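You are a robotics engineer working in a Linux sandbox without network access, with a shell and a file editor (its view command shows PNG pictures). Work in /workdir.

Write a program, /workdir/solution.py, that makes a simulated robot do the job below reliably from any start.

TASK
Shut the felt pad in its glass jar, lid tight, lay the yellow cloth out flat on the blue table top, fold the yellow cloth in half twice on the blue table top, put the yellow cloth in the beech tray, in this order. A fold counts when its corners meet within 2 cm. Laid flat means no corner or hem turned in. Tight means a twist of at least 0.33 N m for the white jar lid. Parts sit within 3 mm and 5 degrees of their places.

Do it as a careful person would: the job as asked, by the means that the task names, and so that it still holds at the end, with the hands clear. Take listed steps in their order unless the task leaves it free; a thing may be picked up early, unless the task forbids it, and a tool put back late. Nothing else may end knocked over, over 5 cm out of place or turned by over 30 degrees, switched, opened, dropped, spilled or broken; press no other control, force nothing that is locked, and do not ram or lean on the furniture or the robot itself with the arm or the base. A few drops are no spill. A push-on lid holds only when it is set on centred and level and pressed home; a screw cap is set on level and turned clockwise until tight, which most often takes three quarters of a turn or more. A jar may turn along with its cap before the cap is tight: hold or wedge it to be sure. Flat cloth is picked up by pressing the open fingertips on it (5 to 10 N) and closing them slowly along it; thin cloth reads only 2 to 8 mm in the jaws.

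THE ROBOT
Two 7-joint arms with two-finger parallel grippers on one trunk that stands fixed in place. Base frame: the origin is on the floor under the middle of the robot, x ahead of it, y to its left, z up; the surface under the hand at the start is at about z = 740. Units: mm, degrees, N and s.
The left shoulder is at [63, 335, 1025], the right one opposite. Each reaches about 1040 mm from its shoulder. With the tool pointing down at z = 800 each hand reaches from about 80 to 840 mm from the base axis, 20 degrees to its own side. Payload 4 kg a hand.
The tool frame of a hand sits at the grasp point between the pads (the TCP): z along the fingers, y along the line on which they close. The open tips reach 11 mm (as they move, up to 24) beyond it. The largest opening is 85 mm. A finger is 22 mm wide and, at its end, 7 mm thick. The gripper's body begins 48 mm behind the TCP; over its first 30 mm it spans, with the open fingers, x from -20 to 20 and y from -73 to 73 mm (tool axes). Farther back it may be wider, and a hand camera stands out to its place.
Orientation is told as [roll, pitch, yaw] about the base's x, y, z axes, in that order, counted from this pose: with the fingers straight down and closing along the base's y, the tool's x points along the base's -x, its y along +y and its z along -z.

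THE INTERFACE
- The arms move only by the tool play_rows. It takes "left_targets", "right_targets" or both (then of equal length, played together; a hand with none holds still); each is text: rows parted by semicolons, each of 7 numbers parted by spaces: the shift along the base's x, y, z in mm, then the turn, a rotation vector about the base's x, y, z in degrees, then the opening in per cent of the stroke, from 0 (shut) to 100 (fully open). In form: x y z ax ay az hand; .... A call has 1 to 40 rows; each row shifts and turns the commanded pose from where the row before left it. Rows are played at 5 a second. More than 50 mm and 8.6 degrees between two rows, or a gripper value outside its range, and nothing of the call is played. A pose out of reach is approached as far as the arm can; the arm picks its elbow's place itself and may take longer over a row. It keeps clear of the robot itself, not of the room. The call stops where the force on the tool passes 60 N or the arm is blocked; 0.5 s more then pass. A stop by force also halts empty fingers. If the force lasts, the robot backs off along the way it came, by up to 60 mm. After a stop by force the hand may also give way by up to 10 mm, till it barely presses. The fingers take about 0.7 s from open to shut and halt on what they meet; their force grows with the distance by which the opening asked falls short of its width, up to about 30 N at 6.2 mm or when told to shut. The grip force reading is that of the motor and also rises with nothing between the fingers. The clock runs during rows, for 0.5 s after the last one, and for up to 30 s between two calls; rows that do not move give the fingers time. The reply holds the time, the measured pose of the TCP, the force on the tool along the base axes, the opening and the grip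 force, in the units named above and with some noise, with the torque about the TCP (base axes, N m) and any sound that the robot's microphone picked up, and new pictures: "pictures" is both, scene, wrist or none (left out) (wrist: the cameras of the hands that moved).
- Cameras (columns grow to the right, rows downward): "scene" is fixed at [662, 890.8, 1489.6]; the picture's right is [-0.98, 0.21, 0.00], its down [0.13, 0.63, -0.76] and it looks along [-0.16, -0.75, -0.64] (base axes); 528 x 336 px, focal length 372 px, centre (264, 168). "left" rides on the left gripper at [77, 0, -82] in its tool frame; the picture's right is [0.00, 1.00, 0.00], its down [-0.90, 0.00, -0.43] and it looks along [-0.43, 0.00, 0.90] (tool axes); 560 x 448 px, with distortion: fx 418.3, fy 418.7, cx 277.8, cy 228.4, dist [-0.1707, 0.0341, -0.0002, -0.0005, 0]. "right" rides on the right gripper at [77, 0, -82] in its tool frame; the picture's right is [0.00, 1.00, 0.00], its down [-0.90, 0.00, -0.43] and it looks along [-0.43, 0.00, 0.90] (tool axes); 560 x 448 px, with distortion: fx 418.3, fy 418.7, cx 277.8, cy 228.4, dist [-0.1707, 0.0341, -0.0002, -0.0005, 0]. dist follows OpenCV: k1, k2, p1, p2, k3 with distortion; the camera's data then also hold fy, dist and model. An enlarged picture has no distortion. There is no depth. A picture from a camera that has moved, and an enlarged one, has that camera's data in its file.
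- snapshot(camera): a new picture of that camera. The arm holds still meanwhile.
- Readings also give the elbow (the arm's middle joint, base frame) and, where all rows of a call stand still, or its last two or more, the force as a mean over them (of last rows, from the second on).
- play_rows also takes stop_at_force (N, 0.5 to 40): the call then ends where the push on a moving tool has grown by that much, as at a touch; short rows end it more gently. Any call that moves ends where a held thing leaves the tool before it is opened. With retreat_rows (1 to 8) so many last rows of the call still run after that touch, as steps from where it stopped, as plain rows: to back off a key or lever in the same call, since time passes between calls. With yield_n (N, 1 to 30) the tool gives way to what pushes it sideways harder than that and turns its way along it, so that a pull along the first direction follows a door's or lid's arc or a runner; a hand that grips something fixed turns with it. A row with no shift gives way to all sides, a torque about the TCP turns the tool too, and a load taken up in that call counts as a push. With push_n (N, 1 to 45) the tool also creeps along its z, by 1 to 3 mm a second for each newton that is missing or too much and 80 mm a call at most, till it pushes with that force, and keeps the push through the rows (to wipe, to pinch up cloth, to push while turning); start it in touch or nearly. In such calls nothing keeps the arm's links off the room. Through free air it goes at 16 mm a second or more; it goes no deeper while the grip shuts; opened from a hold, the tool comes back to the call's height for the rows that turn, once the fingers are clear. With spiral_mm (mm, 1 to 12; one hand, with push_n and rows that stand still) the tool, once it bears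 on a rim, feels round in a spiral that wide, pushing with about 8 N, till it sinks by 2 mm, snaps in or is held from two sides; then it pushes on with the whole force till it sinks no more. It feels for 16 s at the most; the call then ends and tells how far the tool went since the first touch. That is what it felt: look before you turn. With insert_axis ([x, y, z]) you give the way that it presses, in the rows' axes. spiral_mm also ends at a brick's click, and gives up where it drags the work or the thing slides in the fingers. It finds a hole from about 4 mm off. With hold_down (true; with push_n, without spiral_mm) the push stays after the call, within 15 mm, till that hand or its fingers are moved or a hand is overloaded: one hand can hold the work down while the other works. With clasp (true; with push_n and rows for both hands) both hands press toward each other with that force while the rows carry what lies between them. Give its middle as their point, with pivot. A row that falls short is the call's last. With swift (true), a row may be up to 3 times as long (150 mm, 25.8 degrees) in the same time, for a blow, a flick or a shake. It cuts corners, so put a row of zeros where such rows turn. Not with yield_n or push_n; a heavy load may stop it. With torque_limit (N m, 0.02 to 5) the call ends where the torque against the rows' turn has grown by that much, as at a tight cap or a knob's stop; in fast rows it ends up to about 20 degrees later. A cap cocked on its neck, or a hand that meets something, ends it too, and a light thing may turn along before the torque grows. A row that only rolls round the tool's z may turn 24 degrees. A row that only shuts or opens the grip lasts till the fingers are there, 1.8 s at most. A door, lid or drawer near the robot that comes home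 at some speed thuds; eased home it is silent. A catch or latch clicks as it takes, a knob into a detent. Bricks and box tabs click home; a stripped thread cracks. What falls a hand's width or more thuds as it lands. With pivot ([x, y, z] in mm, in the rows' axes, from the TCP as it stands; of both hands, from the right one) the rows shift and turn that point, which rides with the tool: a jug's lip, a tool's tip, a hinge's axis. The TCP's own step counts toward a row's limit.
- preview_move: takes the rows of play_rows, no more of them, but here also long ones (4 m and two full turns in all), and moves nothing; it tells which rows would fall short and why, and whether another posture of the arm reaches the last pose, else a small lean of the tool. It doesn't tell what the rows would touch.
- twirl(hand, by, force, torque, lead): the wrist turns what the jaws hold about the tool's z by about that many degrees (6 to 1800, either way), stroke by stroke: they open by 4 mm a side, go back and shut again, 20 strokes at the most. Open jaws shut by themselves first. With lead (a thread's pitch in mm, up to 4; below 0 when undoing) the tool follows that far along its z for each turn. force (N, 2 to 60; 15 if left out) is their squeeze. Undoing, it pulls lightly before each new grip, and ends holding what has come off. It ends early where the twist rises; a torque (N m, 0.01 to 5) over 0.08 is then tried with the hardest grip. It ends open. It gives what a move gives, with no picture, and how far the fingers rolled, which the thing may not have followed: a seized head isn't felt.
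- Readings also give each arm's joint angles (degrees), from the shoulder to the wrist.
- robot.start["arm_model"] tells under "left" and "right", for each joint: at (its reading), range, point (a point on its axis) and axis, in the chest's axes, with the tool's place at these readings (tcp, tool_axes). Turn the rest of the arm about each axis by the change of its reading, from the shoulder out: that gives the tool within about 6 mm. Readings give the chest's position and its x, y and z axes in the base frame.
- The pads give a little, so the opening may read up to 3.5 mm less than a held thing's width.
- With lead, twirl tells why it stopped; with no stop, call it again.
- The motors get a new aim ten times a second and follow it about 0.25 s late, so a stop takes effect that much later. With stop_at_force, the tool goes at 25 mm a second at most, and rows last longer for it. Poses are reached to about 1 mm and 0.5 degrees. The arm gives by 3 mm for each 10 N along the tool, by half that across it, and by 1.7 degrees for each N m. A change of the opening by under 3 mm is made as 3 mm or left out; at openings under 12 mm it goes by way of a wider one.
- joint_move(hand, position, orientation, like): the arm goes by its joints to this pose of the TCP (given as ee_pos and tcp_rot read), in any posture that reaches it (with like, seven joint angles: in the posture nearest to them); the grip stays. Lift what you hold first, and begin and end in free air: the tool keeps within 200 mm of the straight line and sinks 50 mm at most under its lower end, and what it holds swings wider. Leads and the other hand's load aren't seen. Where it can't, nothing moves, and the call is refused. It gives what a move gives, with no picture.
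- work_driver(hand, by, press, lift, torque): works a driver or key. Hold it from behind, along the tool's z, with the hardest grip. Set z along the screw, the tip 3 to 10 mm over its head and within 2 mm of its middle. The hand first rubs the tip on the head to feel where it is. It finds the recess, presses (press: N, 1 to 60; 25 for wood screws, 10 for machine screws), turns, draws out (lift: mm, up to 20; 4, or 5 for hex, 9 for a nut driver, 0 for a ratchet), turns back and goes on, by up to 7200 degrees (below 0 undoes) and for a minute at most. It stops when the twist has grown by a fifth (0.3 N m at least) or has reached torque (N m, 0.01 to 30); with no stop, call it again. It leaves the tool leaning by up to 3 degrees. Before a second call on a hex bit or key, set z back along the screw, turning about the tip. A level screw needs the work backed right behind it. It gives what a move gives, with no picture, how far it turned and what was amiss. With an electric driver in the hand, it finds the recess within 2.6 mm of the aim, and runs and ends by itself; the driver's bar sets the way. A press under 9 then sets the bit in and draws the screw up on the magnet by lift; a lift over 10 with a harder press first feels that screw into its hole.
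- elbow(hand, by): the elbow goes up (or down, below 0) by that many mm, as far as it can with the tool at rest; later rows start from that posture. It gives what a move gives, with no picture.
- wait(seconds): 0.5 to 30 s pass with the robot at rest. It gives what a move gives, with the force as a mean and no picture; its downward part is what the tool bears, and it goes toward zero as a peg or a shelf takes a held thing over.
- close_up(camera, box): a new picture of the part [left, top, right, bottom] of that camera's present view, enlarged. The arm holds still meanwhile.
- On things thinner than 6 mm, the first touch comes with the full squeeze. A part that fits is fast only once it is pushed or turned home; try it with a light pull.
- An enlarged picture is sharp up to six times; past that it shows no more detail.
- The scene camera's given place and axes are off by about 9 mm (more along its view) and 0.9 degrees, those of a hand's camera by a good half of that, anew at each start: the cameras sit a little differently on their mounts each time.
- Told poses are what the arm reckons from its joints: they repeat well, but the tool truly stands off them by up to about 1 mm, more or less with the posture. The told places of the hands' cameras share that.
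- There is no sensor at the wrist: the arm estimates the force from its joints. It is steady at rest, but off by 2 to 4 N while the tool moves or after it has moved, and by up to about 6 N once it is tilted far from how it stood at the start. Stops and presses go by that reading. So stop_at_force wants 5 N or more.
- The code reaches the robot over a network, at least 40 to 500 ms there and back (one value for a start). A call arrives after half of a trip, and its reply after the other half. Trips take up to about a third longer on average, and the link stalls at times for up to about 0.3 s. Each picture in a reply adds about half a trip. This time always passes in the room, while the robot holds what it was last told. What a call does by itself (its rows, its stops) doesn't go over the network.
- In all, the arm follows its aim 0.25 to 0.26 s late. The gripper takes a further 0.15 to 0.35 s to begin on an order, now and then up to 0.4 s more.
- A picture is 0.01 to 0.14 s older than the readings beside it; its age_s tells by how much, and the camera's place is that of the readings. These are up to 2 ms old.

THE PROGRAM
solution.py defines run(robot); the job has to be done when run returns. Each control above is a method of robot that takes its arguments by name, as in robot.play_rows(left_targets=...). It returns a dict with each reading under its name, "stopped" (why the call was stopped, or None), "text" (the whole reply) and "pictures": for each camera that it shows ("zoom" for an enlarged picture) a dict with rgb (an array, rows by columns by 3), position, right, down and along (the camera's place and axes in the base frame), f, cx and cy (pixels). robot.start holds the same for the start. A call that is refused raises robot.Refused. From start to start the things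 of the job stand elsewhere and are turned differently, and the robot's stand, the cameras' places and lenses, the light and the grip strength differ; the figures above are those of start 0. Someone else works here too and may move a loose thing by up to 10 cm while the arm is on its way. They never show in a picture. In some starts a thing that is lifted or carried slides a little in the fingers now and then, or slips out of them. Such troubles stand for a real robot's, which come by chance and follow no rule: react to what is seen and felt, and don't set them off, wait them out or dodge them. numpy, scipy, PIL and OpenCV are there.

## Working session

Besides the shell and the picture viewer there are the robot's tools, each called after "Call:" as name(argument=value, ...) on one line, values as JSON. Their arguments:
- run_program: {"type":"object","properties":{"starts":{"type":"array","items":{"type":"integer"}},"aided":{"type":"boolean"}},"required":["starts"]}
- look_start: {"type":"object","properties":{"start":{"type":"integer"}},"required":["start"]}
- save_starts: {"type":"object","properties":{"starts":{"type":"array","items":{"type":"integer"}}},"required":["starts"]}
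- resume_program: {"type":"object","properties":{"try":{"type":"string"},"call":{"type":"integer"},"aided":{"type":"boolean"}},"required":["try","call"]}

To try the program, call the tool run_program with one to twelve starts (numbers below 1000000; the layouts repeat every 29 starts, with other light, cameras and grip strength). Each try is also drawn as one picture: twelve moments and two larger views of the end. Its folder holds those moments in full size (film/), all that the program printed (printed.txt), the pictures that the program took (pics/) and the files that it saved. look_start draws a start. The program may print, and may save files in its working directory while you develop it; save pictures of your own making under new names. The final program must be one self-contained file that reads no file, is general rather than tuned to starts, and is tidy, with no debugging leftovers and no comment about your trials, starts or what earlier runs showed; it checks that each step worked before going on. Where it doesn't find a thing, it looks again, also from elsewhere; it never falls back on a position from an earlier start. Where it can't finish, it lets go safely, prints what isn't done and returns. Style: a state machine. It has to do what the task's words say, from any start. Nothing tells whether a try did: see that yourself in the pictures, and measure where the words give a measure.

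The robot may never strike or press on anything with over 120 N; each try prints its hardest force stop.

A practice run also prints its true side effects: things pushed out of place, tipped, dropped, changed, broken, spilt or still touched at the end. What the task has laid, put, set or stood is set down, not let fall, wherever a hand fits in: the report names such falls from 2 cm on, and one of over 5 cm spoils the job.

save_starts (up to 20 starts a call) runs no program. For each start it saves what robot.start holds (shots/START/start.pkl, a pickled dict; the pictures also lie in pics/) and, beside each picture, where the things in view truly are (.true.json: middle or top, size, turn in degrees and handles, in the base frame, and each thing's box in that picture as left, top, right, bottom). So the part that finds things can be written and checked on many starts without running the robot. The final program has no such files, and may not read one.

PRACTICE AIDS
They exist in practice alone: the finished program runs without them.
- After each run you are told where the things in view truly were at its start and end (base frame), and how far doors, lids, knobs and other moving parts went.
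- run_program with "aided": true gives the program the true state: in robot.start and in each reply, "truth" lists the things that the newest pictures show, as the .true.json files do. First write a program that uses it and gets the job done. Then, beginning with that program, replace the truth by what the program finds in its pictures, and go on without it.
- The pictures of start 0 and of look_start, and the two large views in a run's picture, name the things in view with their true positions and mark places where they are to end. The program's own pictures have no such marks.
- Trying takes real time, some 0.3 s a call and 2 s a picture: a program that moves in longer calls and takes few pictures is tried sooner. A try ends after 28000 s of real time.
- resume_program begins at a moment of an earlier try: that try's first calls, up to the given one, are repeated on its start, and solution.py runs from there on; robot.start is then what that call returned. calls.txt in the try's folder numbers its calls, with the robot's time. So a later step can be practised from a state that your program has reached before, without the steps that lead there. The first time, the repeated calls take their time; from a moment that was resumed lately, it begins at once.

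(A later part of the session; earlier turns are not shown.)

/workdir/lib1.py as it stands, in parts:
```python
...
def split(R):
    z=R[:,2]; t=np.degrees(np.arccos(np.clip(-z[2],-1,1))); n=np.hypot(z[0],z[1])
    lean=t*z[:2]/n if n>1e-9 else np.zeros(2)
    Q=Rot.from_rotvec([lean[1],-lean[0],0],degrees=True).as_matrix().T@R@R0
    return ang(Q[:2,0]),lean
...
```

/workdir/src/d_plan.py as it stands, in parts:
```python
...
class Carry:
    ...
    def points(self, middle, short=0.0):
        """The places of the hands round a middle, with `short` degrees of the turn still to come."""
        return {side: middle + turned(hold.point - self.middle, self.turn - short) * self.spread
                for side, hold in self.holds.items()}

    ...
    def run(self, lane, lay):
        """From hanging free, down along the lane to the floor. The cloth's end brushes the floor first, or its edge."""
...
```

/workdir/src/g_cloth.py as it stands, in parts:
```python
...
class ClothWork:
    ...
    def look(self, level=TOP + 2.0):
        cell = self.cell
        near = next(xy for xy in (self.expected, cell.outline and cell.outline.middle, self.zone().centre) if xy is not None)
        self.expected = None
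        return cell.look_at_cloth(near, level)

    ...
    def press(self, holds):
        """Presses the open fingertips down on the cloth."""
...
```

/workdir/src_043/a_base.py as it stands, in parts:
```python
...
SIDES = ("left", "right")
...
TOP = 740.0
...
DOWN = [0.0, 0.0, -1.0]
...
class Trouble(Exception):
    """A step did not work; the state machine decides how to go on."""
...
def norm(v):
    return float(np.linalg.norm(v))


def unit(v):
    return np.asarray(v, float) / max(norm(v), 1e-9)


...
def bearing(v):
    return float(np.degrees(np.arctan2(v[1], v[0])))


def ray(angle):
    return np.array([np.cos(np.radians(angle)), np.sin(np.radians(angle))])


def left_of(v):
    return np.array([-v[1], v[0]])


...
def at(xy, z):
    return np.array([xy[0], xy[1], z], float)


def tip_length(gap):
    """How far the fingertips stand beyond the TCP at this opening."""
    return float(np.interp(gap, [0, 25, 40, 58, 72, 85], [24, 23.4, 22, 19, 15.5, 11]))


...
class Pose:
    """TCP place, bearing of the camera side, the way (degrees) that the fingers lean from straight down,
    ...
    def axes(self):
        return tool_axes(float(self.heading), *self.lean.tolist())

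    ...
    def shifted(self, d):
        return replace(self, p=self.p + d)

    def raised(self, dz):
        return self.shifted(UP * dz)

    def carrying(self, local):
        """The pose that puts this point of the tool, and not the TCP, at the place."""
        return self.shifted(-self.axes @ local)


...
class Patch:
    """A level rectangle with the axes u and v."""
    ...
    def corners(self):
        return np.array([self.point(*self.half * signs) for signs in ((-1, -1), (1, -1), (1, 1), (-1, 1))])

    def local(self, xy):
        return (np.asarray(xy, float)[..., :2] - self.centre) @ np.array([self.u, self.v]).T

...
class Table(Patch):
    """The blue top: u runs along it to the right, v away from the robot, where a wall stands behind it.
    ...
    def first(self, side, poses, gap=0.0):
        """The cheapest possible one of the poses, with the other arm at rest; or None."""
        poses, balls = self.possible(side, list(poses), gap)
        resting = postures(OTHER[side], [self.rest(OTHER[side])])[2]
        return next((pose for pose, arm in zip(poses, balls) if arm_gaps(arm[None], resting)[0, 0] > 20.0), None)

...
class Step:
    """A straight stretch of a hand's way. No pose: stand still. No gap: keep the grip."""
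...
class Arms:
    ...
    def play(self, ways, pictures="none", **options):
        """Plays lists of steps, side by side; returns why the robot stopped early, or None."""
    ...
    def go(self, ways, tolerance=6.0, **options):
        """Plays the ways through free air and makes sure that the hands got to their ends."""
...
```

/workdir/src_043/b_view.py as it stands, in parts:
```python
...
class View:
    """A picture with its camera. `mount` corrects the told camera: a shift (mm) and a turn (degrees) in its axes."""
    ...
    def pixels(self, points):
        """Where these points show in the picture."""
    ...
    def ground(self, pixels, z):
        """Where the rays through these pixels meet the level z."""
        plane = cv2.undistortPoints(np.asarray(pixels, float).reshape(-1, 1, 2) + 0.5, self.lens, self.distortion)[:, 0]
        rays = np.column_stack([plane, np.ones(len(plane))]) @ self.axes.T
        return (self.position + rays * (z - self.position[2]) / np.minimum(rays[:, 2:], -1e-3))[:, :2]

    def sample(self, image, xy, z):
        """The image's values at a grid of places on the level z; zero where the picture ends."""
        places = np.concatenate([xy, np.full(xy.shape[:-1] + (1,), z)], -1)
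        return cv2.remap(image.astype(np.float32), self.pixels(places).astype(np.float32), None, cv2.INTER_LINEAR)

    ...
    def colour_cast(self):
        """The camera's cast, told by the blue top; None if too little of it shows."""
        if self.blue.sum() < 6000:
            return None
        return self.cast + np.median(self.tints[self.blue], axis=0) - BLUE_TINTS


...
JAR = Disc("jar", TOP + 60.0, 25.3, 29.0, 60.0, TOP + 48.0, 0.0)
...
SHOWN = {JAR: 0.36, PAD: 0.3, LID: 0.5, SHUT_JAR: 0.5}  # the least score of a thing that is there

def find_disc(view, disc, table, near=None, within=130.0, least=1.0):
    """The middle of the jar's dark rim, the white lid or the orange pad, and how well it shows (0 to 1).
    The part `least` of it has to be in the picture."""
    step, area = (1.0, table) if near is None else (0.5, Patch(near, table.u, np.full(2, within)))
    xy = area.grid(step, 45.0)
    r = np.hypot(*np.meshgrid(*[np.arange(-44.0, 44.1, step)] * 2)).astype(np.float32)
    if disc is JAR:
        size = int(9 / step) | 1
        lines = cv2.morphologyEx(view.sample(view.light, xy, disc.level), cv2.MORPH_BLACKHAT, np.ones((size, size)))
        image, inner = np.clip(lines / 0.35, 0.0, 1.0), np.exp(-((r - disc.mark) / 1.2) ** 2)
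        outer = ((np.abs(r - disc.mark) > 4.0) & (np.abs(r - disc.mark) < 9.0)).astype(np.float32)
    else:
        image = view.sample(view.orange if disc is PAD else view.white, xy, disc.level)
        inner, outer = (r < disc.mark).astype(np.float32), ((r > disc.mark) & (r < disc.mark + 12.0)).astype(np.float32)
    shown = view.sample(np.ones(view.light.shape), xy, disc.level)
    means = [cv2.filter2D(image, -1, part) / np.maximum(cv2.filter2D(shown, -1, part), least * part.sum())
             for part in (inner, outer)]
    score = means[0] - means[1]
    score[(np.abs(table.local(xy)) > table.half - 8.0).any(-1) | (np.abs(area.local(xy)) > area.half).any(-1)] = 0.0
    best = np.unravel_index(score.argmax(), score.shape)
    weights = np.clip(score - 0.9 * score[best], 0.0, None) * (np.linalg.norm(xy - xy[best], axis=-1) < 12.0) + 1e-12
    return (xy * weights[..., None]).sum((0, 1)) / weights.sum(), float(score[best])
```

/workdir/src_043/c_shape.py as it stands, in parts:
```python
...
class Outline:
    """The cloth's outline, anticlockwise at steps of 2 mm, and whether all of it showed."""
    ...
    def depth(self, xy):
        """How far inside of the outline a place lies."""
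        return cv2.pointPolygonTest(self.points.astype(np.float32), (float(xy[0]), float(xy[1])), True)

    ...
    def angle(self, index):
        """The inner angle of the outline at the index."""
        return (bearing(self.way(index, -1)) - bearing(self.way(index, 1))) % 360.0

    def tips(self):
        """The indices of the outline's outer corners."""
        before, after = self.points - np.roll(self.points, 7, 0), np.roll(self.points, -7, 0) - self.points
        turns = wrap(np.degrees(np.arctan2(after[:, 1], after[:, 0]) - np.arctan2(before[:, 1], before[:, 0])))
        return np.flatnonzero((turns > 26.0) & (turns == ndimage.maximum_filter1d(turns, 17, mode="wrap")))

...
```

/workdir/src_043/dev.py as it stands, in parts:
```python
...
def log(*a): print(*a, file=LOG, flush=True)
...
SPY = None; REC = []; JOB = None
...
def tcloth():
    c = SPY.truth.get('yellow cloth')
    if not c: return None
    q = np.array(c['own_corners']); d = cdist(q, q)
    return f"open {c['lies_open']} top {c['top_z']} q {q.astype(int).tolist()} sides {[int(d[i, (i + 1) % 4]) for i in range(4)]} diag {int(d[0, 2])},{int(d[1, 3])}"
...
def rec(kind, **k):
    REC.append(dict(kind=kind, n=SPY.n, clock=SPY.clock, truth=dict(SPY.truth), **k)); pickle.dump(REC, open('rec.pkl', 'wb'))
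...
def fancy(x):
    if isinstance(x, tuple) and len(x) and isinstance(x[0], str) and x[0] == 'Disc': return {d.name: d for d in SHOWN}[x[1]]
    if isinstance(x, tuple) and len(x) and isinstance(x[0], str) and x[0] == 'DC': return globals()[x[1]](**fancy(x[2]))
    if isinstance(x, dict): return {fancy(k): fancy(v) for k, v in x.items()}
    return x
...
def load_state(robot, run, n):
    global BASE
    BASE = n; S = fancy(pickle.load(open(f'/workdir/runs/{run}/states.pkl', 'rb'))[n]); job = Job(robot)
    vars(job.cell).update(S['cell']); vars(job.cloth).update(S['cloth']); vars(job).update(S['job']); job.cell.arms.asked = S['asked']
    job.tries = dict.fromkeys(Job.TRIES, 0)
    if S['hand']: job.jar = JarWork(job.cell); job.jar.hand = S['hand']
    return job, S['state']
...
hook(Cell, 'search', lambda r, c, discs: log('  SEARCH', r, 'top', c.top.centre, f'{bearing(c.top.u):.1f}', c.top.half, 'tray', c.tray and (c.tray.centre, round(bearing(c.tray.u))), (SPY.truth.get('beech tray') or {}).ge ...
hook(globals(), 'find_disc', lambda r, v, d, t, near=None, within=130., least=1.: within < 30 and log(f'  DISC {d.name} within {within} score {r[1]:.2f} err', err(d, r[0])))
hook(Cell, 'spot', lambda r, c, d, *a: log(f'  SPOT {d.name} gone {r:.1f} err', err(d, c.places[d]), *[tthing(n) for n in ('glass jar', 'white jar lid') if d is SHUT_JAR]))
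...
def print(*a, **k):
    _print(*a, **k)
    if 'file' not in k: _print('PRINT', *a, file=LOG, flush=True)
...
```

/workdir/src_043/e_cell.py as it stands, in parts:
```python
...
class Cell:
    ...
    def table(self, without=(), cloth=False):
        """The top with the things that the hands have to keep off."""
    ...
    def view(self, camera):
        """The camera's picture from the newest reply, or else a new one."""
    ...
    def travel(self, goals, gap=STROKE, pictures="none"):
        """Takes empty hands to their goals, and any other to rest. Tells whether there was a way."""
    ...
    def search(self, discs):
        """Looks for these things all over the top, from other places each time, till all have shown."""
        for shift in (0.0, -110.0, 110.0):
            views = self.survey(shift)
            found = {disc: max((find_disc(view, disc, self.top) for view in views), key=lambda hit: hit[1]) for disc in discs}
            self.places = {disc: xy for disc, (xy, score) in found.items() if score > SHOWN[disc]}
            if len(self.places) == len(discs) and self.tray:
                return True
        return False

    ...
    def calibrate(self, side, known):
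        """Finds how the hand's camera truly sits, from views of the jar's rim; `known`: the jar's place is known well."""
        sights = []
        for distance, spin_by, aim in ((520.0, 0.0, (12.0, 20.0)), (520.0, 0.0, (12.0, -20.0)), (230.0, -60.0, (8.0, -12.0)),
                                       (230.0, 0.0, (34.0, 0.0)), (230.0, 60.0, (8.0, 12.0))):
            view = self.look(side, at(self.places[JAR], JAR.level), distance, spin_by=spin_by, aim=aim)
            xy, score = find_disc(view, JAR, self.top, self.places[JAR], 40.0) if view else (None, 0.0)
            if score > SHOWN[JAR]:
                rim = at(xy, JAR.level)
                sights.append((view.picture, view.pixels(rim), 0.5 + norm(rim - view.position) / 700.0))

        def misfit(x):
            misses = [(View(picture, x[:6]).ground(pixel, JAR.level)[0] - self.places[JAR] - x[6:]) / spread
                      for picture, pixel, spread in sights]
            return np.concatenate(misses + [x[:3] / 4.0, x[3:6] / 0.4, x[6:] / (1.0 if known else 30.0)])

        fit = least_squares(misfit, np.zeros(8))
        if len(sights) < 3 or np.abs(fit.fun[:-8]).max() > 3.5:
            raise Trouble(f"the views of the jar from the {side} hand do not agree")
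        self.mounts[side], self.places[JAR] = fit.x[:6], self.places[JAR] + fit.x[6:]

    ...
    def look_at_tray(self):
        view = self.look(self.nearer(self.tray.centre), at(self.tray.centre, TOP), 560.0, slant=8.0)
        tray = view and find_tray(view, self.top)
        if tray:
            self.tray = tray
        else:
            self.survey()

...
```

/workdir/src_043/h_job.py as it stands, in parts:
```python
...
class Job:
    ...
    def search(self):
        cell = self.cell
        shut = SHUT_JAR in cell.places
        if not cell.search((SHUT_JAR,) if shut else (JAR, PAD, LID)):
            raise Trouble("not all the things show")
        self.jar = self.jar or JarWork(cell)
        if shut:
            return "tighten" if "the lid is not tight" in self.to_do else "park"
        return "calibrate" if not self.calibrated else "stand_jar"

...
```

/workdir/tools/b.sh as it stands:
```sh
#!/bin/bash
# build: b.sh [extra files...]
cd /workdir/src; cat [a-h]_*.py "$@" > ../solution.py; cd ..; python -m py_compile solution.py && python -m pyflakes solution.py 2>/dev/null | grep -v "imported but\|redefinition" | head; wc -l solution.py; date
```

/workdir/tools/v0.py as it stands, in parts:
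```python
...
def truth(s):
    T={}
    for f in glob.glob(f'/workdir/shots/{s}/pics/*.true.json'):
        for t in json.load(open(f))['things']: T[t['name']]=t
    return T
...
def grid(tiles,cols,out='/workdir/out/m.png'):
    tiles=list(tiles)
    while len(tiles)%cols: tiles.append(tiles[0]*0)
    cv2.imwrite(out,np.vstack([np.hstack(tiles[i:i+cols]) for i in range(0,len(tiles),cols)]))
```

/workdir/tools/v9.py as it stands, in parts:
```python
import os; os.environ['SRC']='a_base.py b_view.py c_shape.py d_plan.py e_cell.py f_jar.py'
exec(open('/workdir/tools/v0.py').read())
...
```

View /workdir/out/m.png

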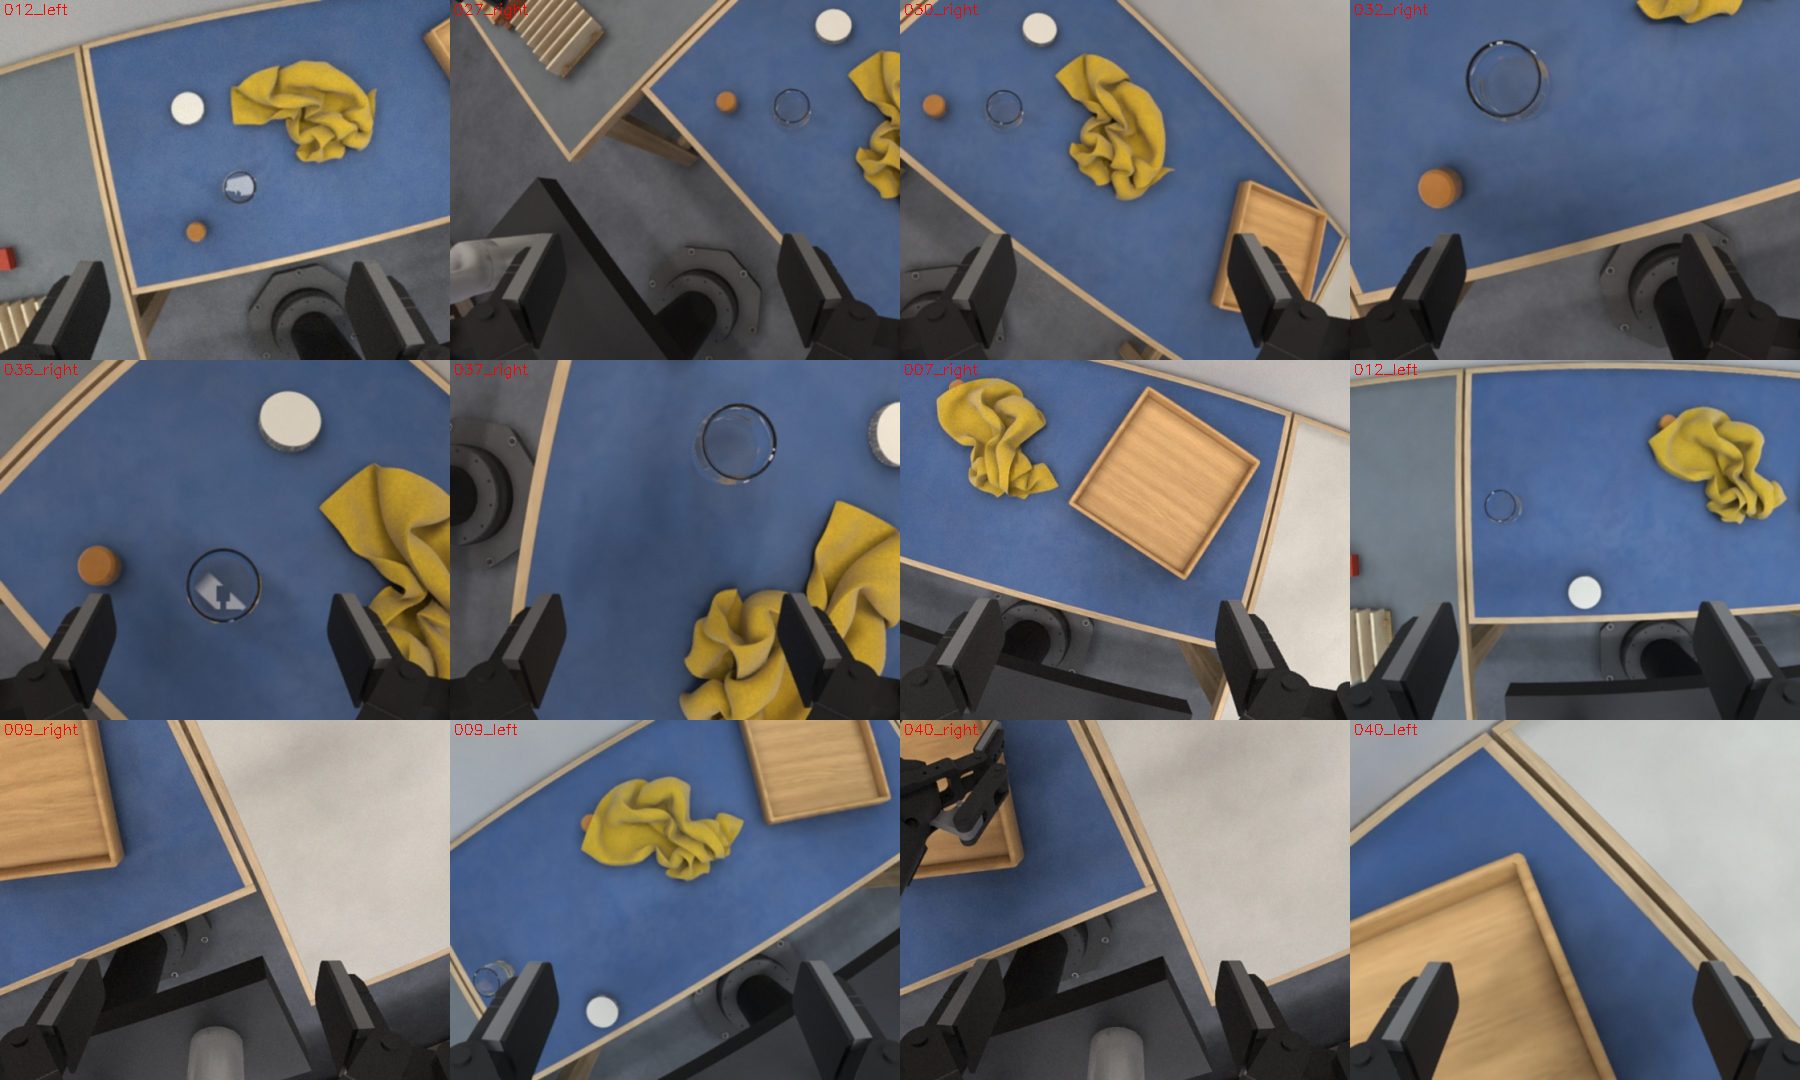

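```bash
cd /workdir && cat runs/043_start60/pics/030_right.json | head -c 900; echo; cat > tools/lp.py <<'E'
import json,glob,os,sys
from PIL import Image
def lp(f):
    f=f[:-4] if f.endswith('.png') else f
    d=json.load(open(f+'.json')); d['rgb']=np.array(Image.open(f+'.png').convert('RGB')); return d
def lview(f,mount=np.zeros(6)):
    p=lp(f); c=View(p).colour_cast(); c=View(p,cast=c).colour_cast() if c is not None else (0,0); return View(p,mount,c)
def lstate(run,n=None):
    S=pickle.load(open(f'/workdir/runs/{run}/states.pkl','rb')); return fancy(S[n if n is not None else max(S)])
E
cat > tools/t55.py <<'E'
import sys
sys.argv=['x']; exec(open('/workdir/tools/fake.py').read().split("if __name__")[0]); exec(open('/workdir/tools/lp.py').read())
S=lstate('043_start60',19); T=S['cell']['top']; J=S['cell']['places'][JAR]; print(J)
sights=[]
for n in (27,30,32,35,37):
    v=lview(f'/workdir/runs/043_start60/pics/0{n}_right'); xy,sc=find_disc(v,JAR,T,J,40.); rim=at(xy,JAR.level); print(xy-J,sc)
    sights.append((v.picture,v.pixels(rim),0.5+norm(rim-v.position)/700))
def misfit(x):
    misses = [(View(picture, x[:6]).ground(pixel, JAR.level)[0] - J - x[6:]) / spread for picture, pixel, spread in sights]
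    return np.concatenate(misses + [x[:3] / 4.0, x[3:6] / 0.4, x[6:] / 1.0])
f=least_squares(misfit,np.zeros(8)); print(f.x,f.fun)
E
python tools/t55.py; grep -h "CAL" runs/0[2-4]*/log.txt | awk '{$1="";print}' | sort -u | head -100 | cut -c1-80 | paste - - | column -t -s$'\t'
```

```text
{"position": [510.3, 86.3, 1291.8], "right": [0.5877, -0.7388, 0.3299], "down": [-0.7672, -0.6383, -0.0628], "along": [0.257, -0.2161, -0.942], "f": 418.3, "cx": 277.8, "cy": 228.4, "fy": 418.7, "dist": [-0.1707, 0.0341, -0.0002, -0.0005, 0], "model": "radial", "age_s": 0.044}
[611.9 187.1]
[-7.9  4.6] 0.5537860989570618
[ 2.6 -5.6] 0.5601387619972229
[-5.5 -4.3] 0.32267987728118896
[3.3 1.5] 0.29127898812294006
[-5.4 -7.3] 0.2999715805053711
[ -0.4   1.  -19.6  -0.3   0.3   0.1  -0.7  -2. ] [-0.6  0.6  0.9  0.1 -0.5 -0.5  1.2 -0.5 -1.4 -1.1 -0.1  0.2 -4.9 -0.8  0.7  0.3 -0.7 -2. ]bash: column: command not found
```

```bash
cd /workdir && python - <<'E'
import glob,re,numpy as np
D={}
for f in glob.glob('runs/0[1-4]*/log.txt'):
    for l in open(f):
        m=re.search(r'CAL (\w+) \[(.*?)\] \[(.*?)\] err \[(.*?)\]',l)
        if m: D[(f.split('start')[1].split('/')[0],m[1])]=np.array((m[2]+' '+m[3]+' '+m[4]).split(),float)
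A=np.array(list(D.values())); np.set_printoptions(precision=2,suppress=True,linewidth=200)
print(len(A),A.std(0),A.min(0),A.max(0)); print(np.sort(A[:,2]))
E
```

```text
71 [2.78 2.95 5.25 0.25 0.25 0.24 0.71 0.74] [ -5.7   -7.   -10.5   -0.58  -0.48  -0.76  -1.6   -1.5 ] [ 6.1   4.6  12.3   0.69  0.72  0.59  2.    2.1 ]
[-10.5 -10.3  -9.5  -9.5  -8.4  -8.   -6.8  -6.4  -5.8  -5.7  -5.2  -4.9  -4.8  -4.7  -4.6  -4.5  -3.8  -3.6  -3.5  -3.3  -3.3  -3.2  -3.2  -2.7  -2.5  -2.4  -2.3  -2.2  -2.   -1.7  -1.6  -1.6  -1.3
  -0.9  -0.8  -0.3  -0.1   0.3   0.4   0.9   1.1   1.1   1.8   1.9   1.9   1.9   2.1   2.1   2.5   2.7   2.7   2.8   3.2   3.7   4.1   4.1   4.1   4.2   5.    5.1   6.1   6.3   6.4   6.5   7.8   8.3
   8.5   8.8   9.   11.9  12.3]
```

```bash
cd /workdir && cat tools/show.py | head -50; C=7 W=260 python tools/show.py 043_start63:4:11 043_start69:5:12 043_start62:6:13 043_start70:3:10
```

```text
# show.py run[:from[:to]] ... : top views of the looks with the plans
exec(open('/workdir/tools/v0.py').read())
def tile(r,plan,name,W=int(os.environ.get('W',300))):
    T=Table(*r['top']); v=View(r['view']['picture'],r['view']['mount'],r['view']['cast'])
    sc=560/W; O=Outline(r['points']); c=T.point(T.local(O.middle)[0],0); H=int(520/sc)
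    uu,vv=np.meshgrid((np.arange(W)-W/2)*sc,(H/2-np.arange(H))*sc); xy=c+uu[...,None]*T.u+vv[...,None]*T.v
    im=np.clip(v.sample(v.picture['rgb'],xy,TOP+2)*1.35,0,255).astype(np.uint8)[:,:,::-1].copy()
    px=lambda p:(int((p[:2]-c)@T.u/sc+W/2),int(H/2-(p[:2]-c)@T.v/sc))
    t=r['truth'].get('yellow cloth')
    if t:
        for p in np.array(t['own_corners']): cv2.circle(im,px(p),5,(0,0,255) if p[2]<748 else (255,0,255),1)
    if plan:
        for s,(p,cl) in plan['holds'].items():
            cv2.line(im,px(p-cl*(GATHER+25)),px(p+cl*(25-GATHER)),(255,255,255),1); cv2.putText(im,s[0],px(p),0,0.45,(0,255,0),1)
        cv2.arrowedLine(im,px(plan['edge']),px(plan['edge']+plan['way']*50),(255,255,0),1)
    cv2.putText(im,f"{name} n{r['n']} {O.share:.2f}"+(' S' if plan and plan['span'] else '')+(' F' if plan and plan['fold'] else ''),(2,12),0,0.42,(255,255,255),1)
    return im
if __name__=='__main__':
    tiles=[]
    for a in sys.argv[1:]:
        run,*rng=a.split(':'); R=pickle.load(open(f'/workdir/runs/{run}/rec.pkl','rb'))
        L=[(r,R[i+1] if i+1<len(R) and R[i+1]['kind']=='plan' else None) for i,r in enumerate(R) if r['kind']=='look']
        L=L[int(rng[0]) if rng and rng[0] else 0:int(rng[1]) if len(rng)>1 else None]
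        tiles+=[tile(r,p,run.split('start')[1]) for r,p in L]
    grid(tiles,int(os.environ.get('C',5)))
```

View /workdir/out/m.png

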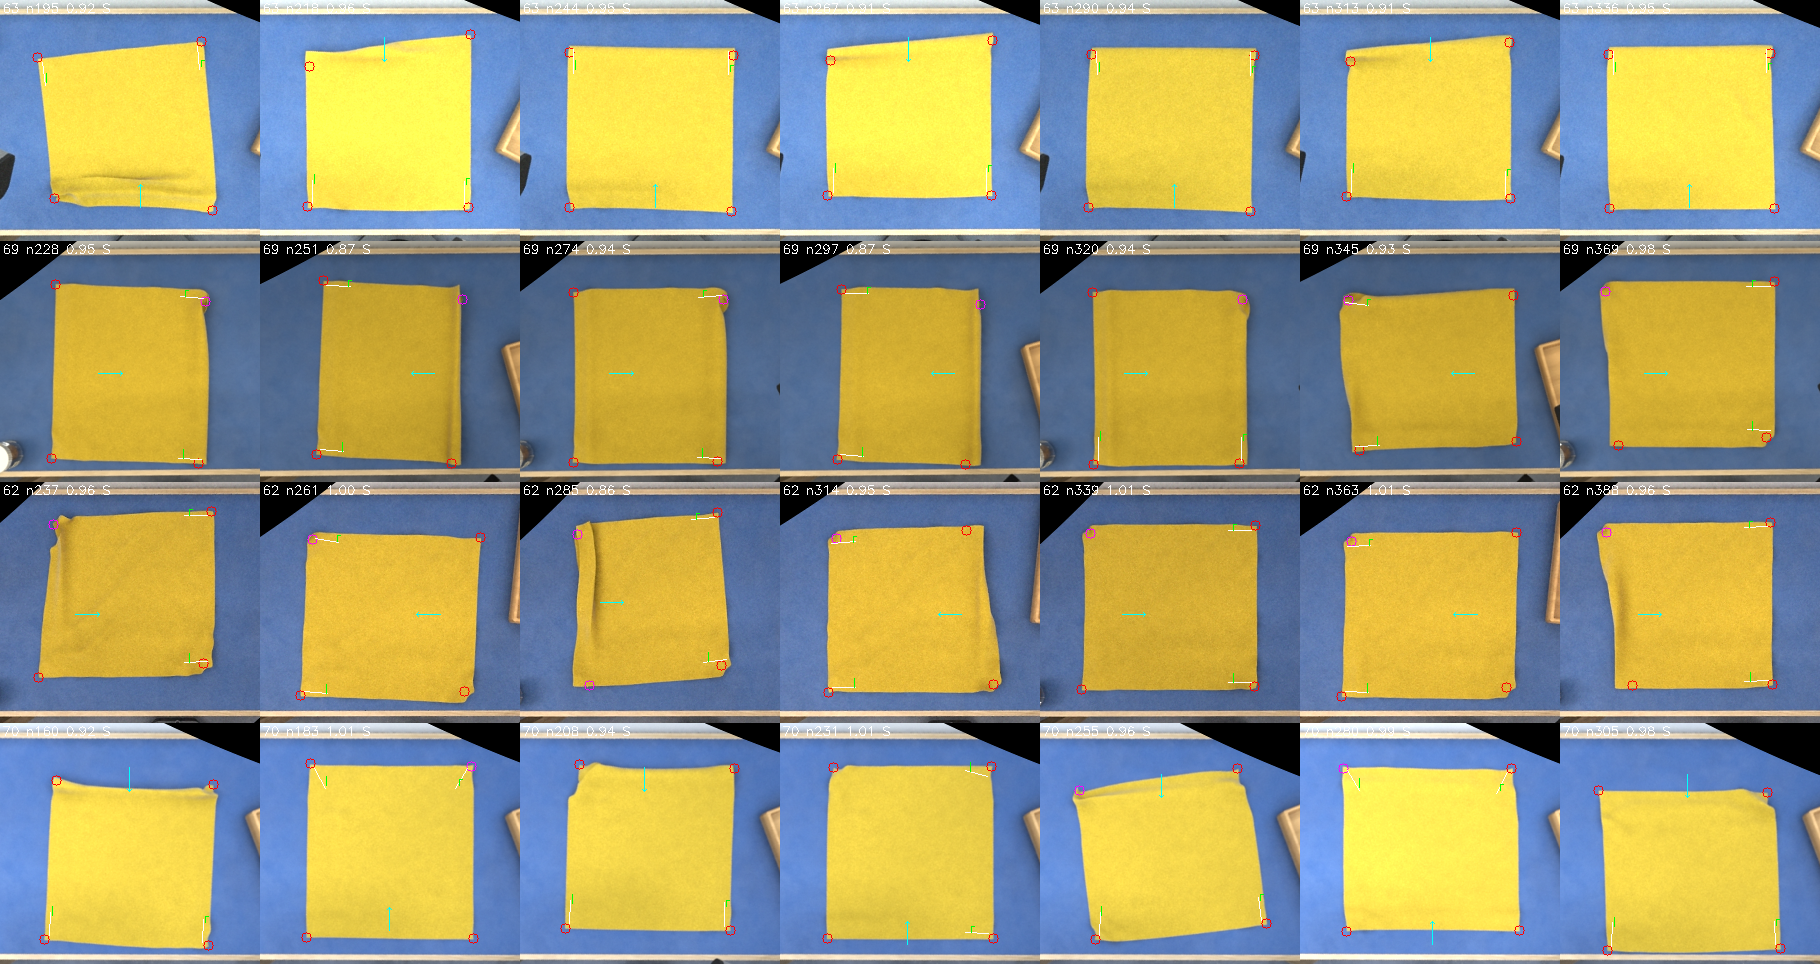

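```bash
cd /workdir && cat > tools/zc.py <<'E'
# zc.py run:from:to ... : the four true corners of each look, enlarged from the zoom picture
exec(open('/workdir/tools/v0.py').read())
tiles=[]
for a in sys.argv[1:]:
    run,*rng=a.split(':'); R=[r for r in pickle.load(open(f'/workdir/runs/{run}/rec.pkl','rb')) if r['kind']=='look']
    for r in R[int(rng[0]):int(rng[1])]:
        T=Table(*r['top']); v=View(r['zoom'],r['view']['mount'],r['view']['cast']); q=np.array(r['truth']['yellow cloth']['own_corners'])
        for p in q:
            W=int(os.environ.get('W',200)); sc=130/W; c=p[:2]+unit(q.mean(0)[:2]-p[:2])*15
            uu,vv=np.meshgrid((np.arange(W)-W/2)*sc,(W/2-np.arange(W))*sc); xy=c+uu[...,None]*T.u+vv[...,None]*T.v
            im=np.clip(v.sample(v.picture['rgb'],xy,TOP+2)*1.2,0,255).astype(np.uint8)[:,:,::-1].copy()
            pp=v.ground(v.pixels(p),TOP+2)[0]
            cv2.circle(im,(int((pp-c)@T.u/sc+W/2),int(W/2-(pp-c)@T.v/sc)),3,(0,0,255),1)
            cv2.putText(im,f"{run.split('start')[1]} n{r['n']} z{p[2]-740:.0f}",(2,12),0,0.42,(255,255,255),1); tiles.append(im)
grid(tiles,int(os.environ.get('C',8)))
E
python tools/zc.py 043_start62:6:13 043_start69:5:8
```

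```text
(no output)
```

View /workdir/out/m.png

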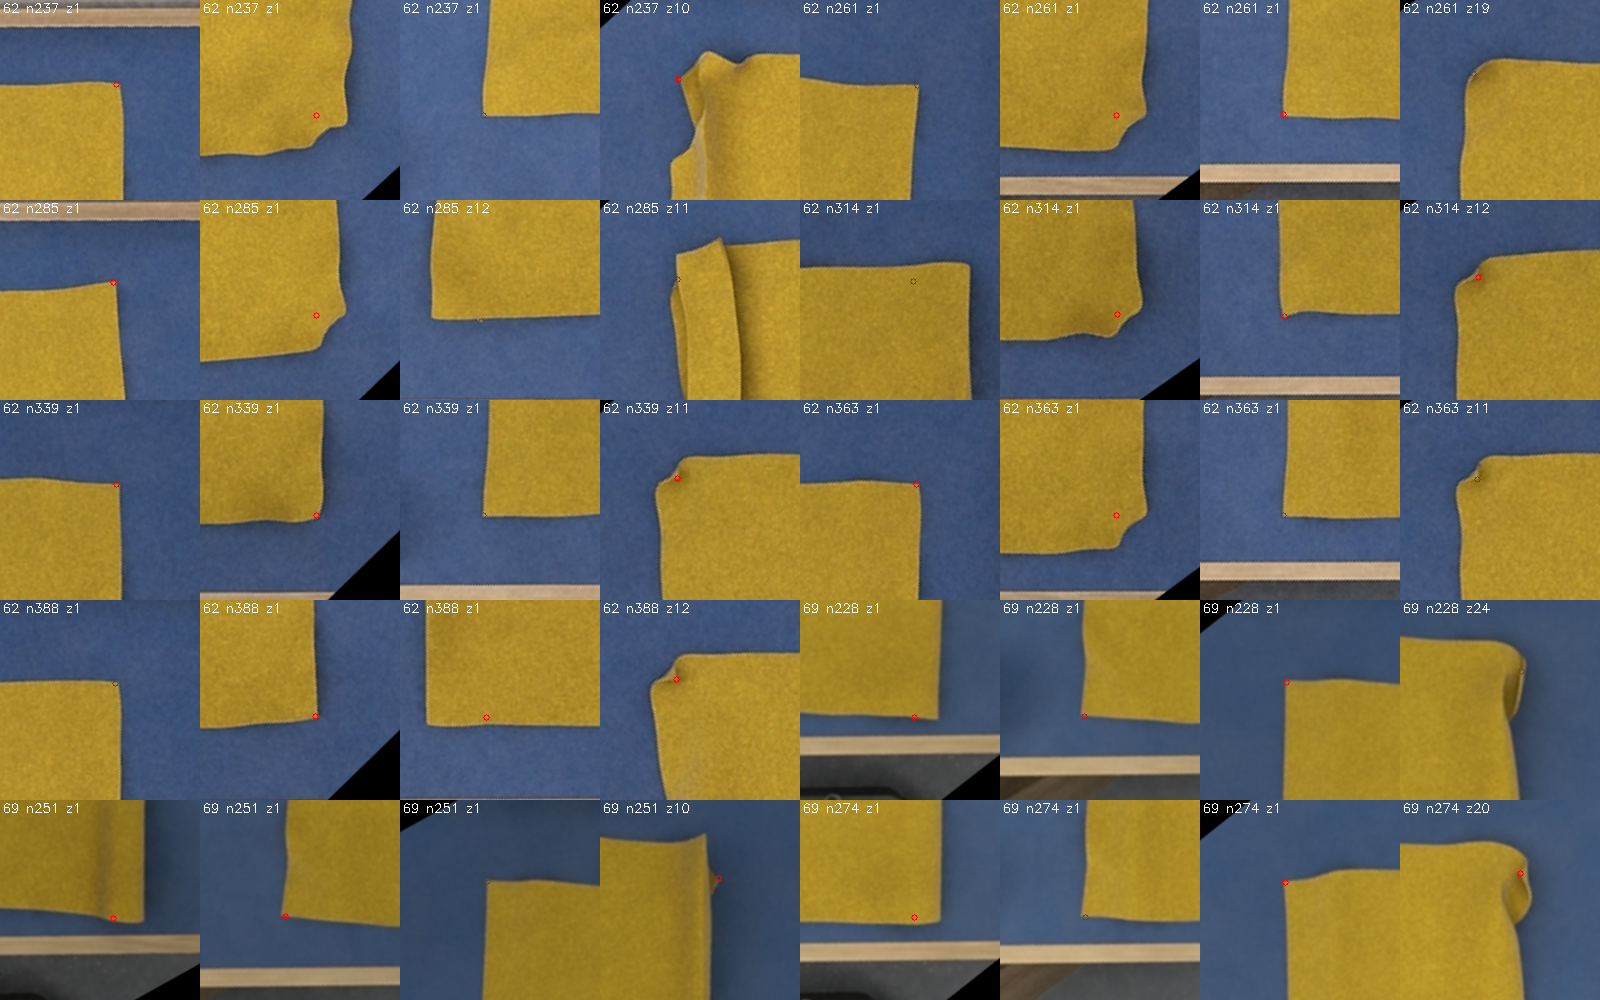

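```bash
cd /workdir && cat > tools/t56.py <<'E'
import sys,glob,pickle,os,collections
A=sys.argv[1:]
sys.argv=['x']; exec(open('/workdir/tools/fake.py').read().split("if __name__")[0])
def kinds(r):
    O=Outline(r['points']); q=np.array(r['truth']['yellow cloth']['own_corners'],float); out=[]
    for p in q:
        i=np.argmin(np.linalg.norm(O.points-p[:2],axis=1)); d=O.depth(p[:2]); tips=O.tips(); dt=np.linalg.norm(O.points[tips]-p[:2],axis=1)
        good=dt.min()<7 and abs(O.angle(tips[dt.argmin()])-90)<22 and p[2]<746
        out.append('ok' if good else 'up' if p[2]>=746 else 'under')
    return q,out
C=collections.defaultdict(collections.Counter); I=collections.Counter()
for d in sorted(sum([glob.glob(f'/workdir/runs/{a}*') for a in A],[])):
    if not os.path.exists(d+'/rec.pkl'): continue
    R=pickle.load(open(d+'/rec.pkl','rb'))
    for a,p,b in zip(R,R[1:],R[2:]):
        if (a['kind'],p['kind'],b['kind'])!=('look','plan','look') or p['fold'] or p['lay'][0]<50 or len(p['holds'])<2: continue
        if Outline(a['points']).share<0.85 or Outline(b['points']).share<0.8: continue
        qa,ka=kinds(a); qb,kb=kinds(b); T=Patch(*a['top']); over=p['way']@T.v>0.99
        H=np.array([h[0] for h in p['holds'].values()])
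        for k in range(4):
            held=np.linalg.norm(H-qa[k,:2],axis=1).min()<120
            C[('held' if held else 'trail', 'over-edge' if over else 'drag', ka[k])][kb[k]]+=1; I[(k,kb[k])]+=1
for k in sorted(C): print(k,dict(C[k]))
print(sorted(I.items()))
E
python tools/t56.py 028 043; echo; python tools/t56.py 043; echo; python tools/t56.py 028
```

```text
('held', 'drag', 'ok') {'ok': 58, 'under': 11, 'up': 2}
('held', 'drag', 'under') {'under': 9, 'ok': 2}
('held', 'drag', 'up') {'up': 15, 'ok': 3}
('held', 'over-edge', 'ok') {'under': 8, 'ok': 18, 'up': 2}
('held', 'over-edge', 'under') {'under': 17, 'ok': 1}
('held', 'over-edge', 'up') {'ok': 5, 'under': 3, 'up': 2}
('trail', 'drag', 'ok') {'ok': 31, 'up': 5, 'under': 4}
('trail', 'drag', 'under') {'ok': 21, 'up': 4, 'under': 21}
('trail', 'drag', 'up') {'up': 12, 'ok': 2}
('trail', 'over-edge', 'ok') {'ok': 34}
('trail', 'over-edge', 'under') {'under': 2, 'ok': 8, 'up': 1}
('trail', 'over-edge', 'up') {'up': 11}
[((0, 'ok'), 52), ((0, 'under'), 21), ((0, 'up'), 5), ((1, 'ok'), 46), ((1, 'under'), 16), ((1, 'up'), 16), ((2, 'ok'), 64), ((2, 'under'), 13), ((2, 'up'), 1), ((3, 'ok'), 21), ((3, 'under'), 25), ((3, 'up'), 32)]

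('held', 'drag', 'ok') {'under': 6, 'ok': 32, 'up': 2}
('held', 'drag', 'under') {'under': 8, 'ok': 1}
('held', 'drag', 'up') {'up': 8, 'ok': 1}
('held', 'over-edge', 'ok') {'ok': 7, 'under': 3, 'up': 1}
('held', 'over-edge', 'under') {'under': 5, 'ok': 1}
('held', 'over-edge', 'up') {'up': 2, 'under': 2, 'ok': 1}
('trail', 'drag', 'ok') {'ok': 17, 'under': 3, 'up': 2}
('trail', 'drag', 'under') {'under': 14, 'ok': 10, 'up': 2}
('trail', 'drag', 'up') {'up': 9, 'ok': 1}
('trail', 'over-edge', 'ok') {'ok': 15}
('trail', 'over-edge', 'under') {'ok': 4, 'up': 1, 'under': 1}
('trail', 'over-edge', 'up') {'up': 1}
[((0, 'ok'), 25), ((0, 'under'), 10), ((0, 'up'), 5), ((1, 'ok'), 27), ((1, 'under'), 9), ((1, 'up'), 4), ((2, 'ok'), 28), ((2, 'under'), 11), ((2, 'up'), 1), ((3, 'ok'), 10), ((3, 'under'), 12), ((3, 'up'), 18)]

('held', 'drag', 'ok') {'ok': 26, 'under': 5}
('held', 'drag', 'under') {'under': 1, 'ok': 1}
('held', 'drag', 'up') {'up': 7, 'ok': 2}
('held', 'over-edge', 'ok') {'under': 5, 'ok': 11, 'up': 1}
('held', 'over-edge', 'under') {'under': 12}
('held', 'over-edge', 'up') {'ok': 4, 'under': 1}
('trail', 'drag', 'ok') {'ok': 14, 'up': 3, 'under': 1}
('trail', 'drag', 'under') {'ok': 11, 'up': 2, 'under': 7}
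('trail', 'drag', 'up') {'up': 3, 'ok': 1}
('trail', 'over-edge', 'ok') {'ok': 19}
('trail', 'over-edge', 'under') {'under': 1, 'ok': 4}
('trail', 'over-edge', 'up') {'up': 10}
[((0, 'ok'), 27), ((0, 'under'), 11), ((1, 'ok'), 19), ((1, 'under'), 7), ((1, 'up'), 12), ((2, 'ok'), 36), ((2, 'under'), 2), ((3, 'ok'), 11), ((3, 'under'), 13), ((3, 'up'), 14)]
```

```bash
cd /workdir && cat > /tmp/e1.py <<'E'
import sys
sys.path.insert(0,'/workdir/tools'); from ed import *
sub('e_cell.py','''            xy, score = find_disc(view, JAR, self.top, self.places[JAR], 40.0) if view else (None, 0.0)
            if score > SHOWN[JAR]:
''','''            if view is None:
                continue
            guesses = [View(view.picture, np.array([0.0, 0.0, forward, 0.0, 0.0, 0.0]), view.cast) for forward in range(-24, 25, 8)]
            (xy, score), view = max(((find_disc(guess, JAR, self.top, self.places[JAR], 40.0), guess) for guess in guesses),
                                    key=lambda hit: hit[0][1])
            if score > SHOWN[JAR]:
''')
sub('e_cell.py','x[:3] / 4.0','x[:3] / [3.5, 3.5, 7.0]')
sub('b_view.py','within=130.0, least=1.0):','within=130.0, least=1.0, tray=None):')
sub('b_view.py','''    The part `least` of it has to be in the picture."""''','''    The part `least` of it has to be in the picture. It is not looked for in the tray."""''')
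sub('b_view.py','''    best = np.unravel_index(score.argmax()''','''    if tray:
        score[(np.abs(tray.local(xy)) < tray.half + 15.0).all(-1)] = 0.0
    best = np.unravel_index(score.argmax()''')
sub('e_cell.py','''            found = {disc: max((find_disc(view, disc, self.top) for view in views), key=lambda hit: hit[1]) for disc in discs}''','''            found = {disc: max((find_disc(view, disc, self.top, tray=self.tray) for view in views), key=lambda hit: hit[1])
                     for disc in discs}''')
sub('h_job.py','''            raise Trouble("not all the things show")
''','''            if not cell.tray or not cell.outline or not cell.places:
                raise Trouble("not all the things show")
            return "free_things"
''')
sub('dev.py','within=130., least=1.: within','within=130., least=1., tray=None: within')
E
python /tmp/e1.py; cat src/exp6.py; cat tools/r.sh; grep STATE runs/043_start62/log.txt | tail -5; grep -n "" runs/043_start62/calls.txt | sed -n 358,364p | cut -c1-150
```

```text
STOP = lambda name, clock: name == 'flatten' or name == 'stow' and not P.get('stow') and (JOB.cloth.look(TOP + 7.) and True)
P = dict(run='028_start3', n=174)
KK = [0]
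def PEEKAT(c, tag):
    A = c.arms; v = View(SPY.snapshot(camera='scene')['pictures']['scene'])
    px = np.ravel(v.pixels(np.mean([A.pose(s).p for s in SIDES if A.asked[s] < 70], 0) - 40 * UP))
    r = SPY.close_up(camera='scene', box=[int(x) for x in (px[0] - 60, px[1] - 48, px[0] + 60, px[1] + 48)])['pictures']['zoom']['rgb']
    cv2.imwrite(f'my_{KK[0]:02d}_{tag}.png', r[:, :, ::-1]); KK[0] += 1
    if tag == 'pinched':
        for s in SIDES:
            if A.asked[s] < 1: cv2.imwrite(f'my_{KK[0]:02d}_{s}.png', SPY.close_up(camera=s, box=[140, 170, 420, 410])['pictures']['zoom']['rgb'][:, :, ::-1]); KK[0] += 1
    log('   now', tag, *[f"{s[0]} {A.gap(s)}/{A.reply[s + '_grasp_force']:.0f}" for s in SIDES], tcloth())
hook(ClothWork, 'follow', lambda r, c, *a: PEEKAT(c, 'follow'))
def main(robot):
    global JOB
    JOB, state = load_state(robot, P['run'], P['n'])
    globals().update(P.get('set', {}))
    JOB.run(state)
#!/bin/bash
# short view of the newest run's log
d=$(ls -dt /workdir/runs/*/ | head -1)
grep -E "LOOK|STOW|PLAN|PRINT|Error|now" $d/log.txt | sed -E 's/whole True flat (True|False) //; s/open [0-9.]+ top/top/; /now/s/q \[.*\]\] //' | cut -c1-${W:-230}
python /workdir/tools/mont.py /workdir/out/m.png ${C:-4} ${PW:-360} $d/my_*.png $(ls $d/pics/*zoom.png | tail -1)
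STATE flatten n=311 t=700.4 real=1406
STATE flatten n=336 t=756.0 real=1525
STATE flatten n=360 t=812.1 real=1643
STATE flatten n=385 t=866.1 real=1765
STATE flatten n=408 t=919.7 real=1888
358:358 808.8 s play_rows
359:359 810.2 s play_rows
360:360 812.1 s play_rows
361:361 812.2 s preview_move
362:362 817.8 s play_rows
363:363 818.2 s close_up
364:364 819.7 s preview_move
```

```bash
cd /workdir && cat > src/exp10.py <<'E'

KK = [0]
def shot(c, tag):
    A = c.arms
    for s in SIDES:
        if A.pose(s).p[2] < 880: cv2.imwrite(f'my_{KK[0]:02d}_{tag}.png', SPY.close_up(camera=s, box=[110, 130, 450, 420])['pictures']['zoom']['rgb'][:, :, ::-1]); KK[0] += 1
    log('   now', tag, tcloth())
def set_tips(c, xy, way, gap=0.0):
    T = c.cell.table()
    offers = [Pose(at(xy, TOP + 1.0), bearing(way) + 90 * sense, ray(bearing(way) + 90 * sense) * tilt, 0.5 * abs(tilt)).carrying([-11.0 * np.sign(tilt), 0, tip_length(gap)])
              for sense in (1, -1) for tilt in np.arange(-48., 49., 8.)]
    side, pose = min(((s, p) for s in SIDES for p in [T.first(s, offers, 70.)] if p), key=lambda i: i[1].cost)
    assert c.cell.travel({side: pose.raised(70.0)}, gap)
    c.arms.go({side: [Step(pose.raised(12.0), speed=150.0)]}, tolerance=12.0)
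    return side, pose
def sweep(c, corner, out, start=50., opening=70., force=4.):
    A = c.arms; side, pose = set_tips(c, corner - out * start, out)
    c.press({side: pose}); shot(c, 'set')
    A.play({side: [Step(rows=3)]}, push_n=force, insert_axis=DOWN)
    shrunk = tip_length(0.0) - tip_length(opening)
    A.play({side: [Step(A.pose(side).shifted(at(out * opening / 2, 0.0) + shrunk * A.pose(side).axes[:, 2]), opening, rows=9, ramp=True), Step(rows=2)]}, push_n=force, insert_axis=DOWN)
    shot(c, 'swept')
    A.play({side: [Step(A.pose(side).raised(60.0), speed=150.0)]}); shot(c, 'up')
def rub(c, corner, out, start, moves, force=4., across=False):
    A = c.arms; side, pose = set_tips(c, corner - out * start, left_of(out) if across else out)
    c.press({side: pose}); shot(c, 'set')
    A.play({side: [Step(rows=3)]}, push_n=force, insert_axis=DOWN)
    for m in moves:
        A.play({side: [Step(A.pose(side).shifted(at(out * m, 0.0)), speed=30.), Step(rows=1)]}, push_n=force, insert_axis=DOWN); shot(c, f'rub{m}')
    A.play({side: [Step(A.pose(side).raised(60.0), speed=150.0)]}); shot(c, 'up')
def ideal(O, k):
    q = np.array(SPY.truth['yellow cloth']['own_corners'])[k, :2]; C = O.corners(); i = int(np.argmin(np.linalg.norm(C - q, axis=1)))
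    return C[i], unit(unit(C[i] - C[i - 1]) + unit(C[i] - C[(i + 1) % 4]))
def main(robot):
    global JOB
    JOB, state = load_state(robot, P['run'], P['n']); c = JOB.cloth
    O = c.look(); trial(c, O); c.look()
E
cat > src/p.py <<'E'
P = dict(run='043_start62', n=360)
def trial(c, O):
    sweep(c, *ideal(O, 3))
    rub(c, *ideal(O, 1), 24., [-35., 35.])
E
tools/b.sh dev.py exp10.py p.py
```

```text
2086 solution.py
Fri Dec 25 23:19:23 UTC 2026
```

Call:
resume_program(try="043_start62", call=360, aided=true)

```text
start 62: the program ran to its end; ended at 854 s after 28 calls; force stops 0; side effects: none; picture: runs/044_start62/film.png
truly, at the start (base frame, mm): glass jar middle [828.0, -214.0, 770.0], turned 134.0 degrees; felt pad middle [524.0, -245.0, 752.0], turned -52.0 degrees; white jar lid middle [583.0, -158.0, 747.0], turned 114.0 degrees; yellow cloth middle [534.0, -504.0, 762.0], its own corners [[517.0, -490.0, 741.0], [434.0, -565.0, 741.0], [632.0, -595.0, 741.0], [637.0, -448.0, 741.0]], 25% lying open; cloth tray top [343.0, -748.0, 746.0], turned -141.0 degrees
truly, at the end (base frame, mm): glass jar middle [693.0, -17.0, 770.0], turned 53.0 degrees; white jar lid middle [693.0, -17.0, 796.0], turned 114.0 degrees; yellow cloth middle [545.0, -406.0, 742.0], its own corners [[538.0, -665.0, 741.0], [321.0, -414.0, 741.0], [555.0, -148.0, 741.0], [791.0, -400.0, 757.0]], 99% lying open; blue table top top [502.0, -488.0, 740.0], turned 45.0 degrees; cloth tray top [343.0, -748.0, 746.0], turned -141.0 degrees
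```

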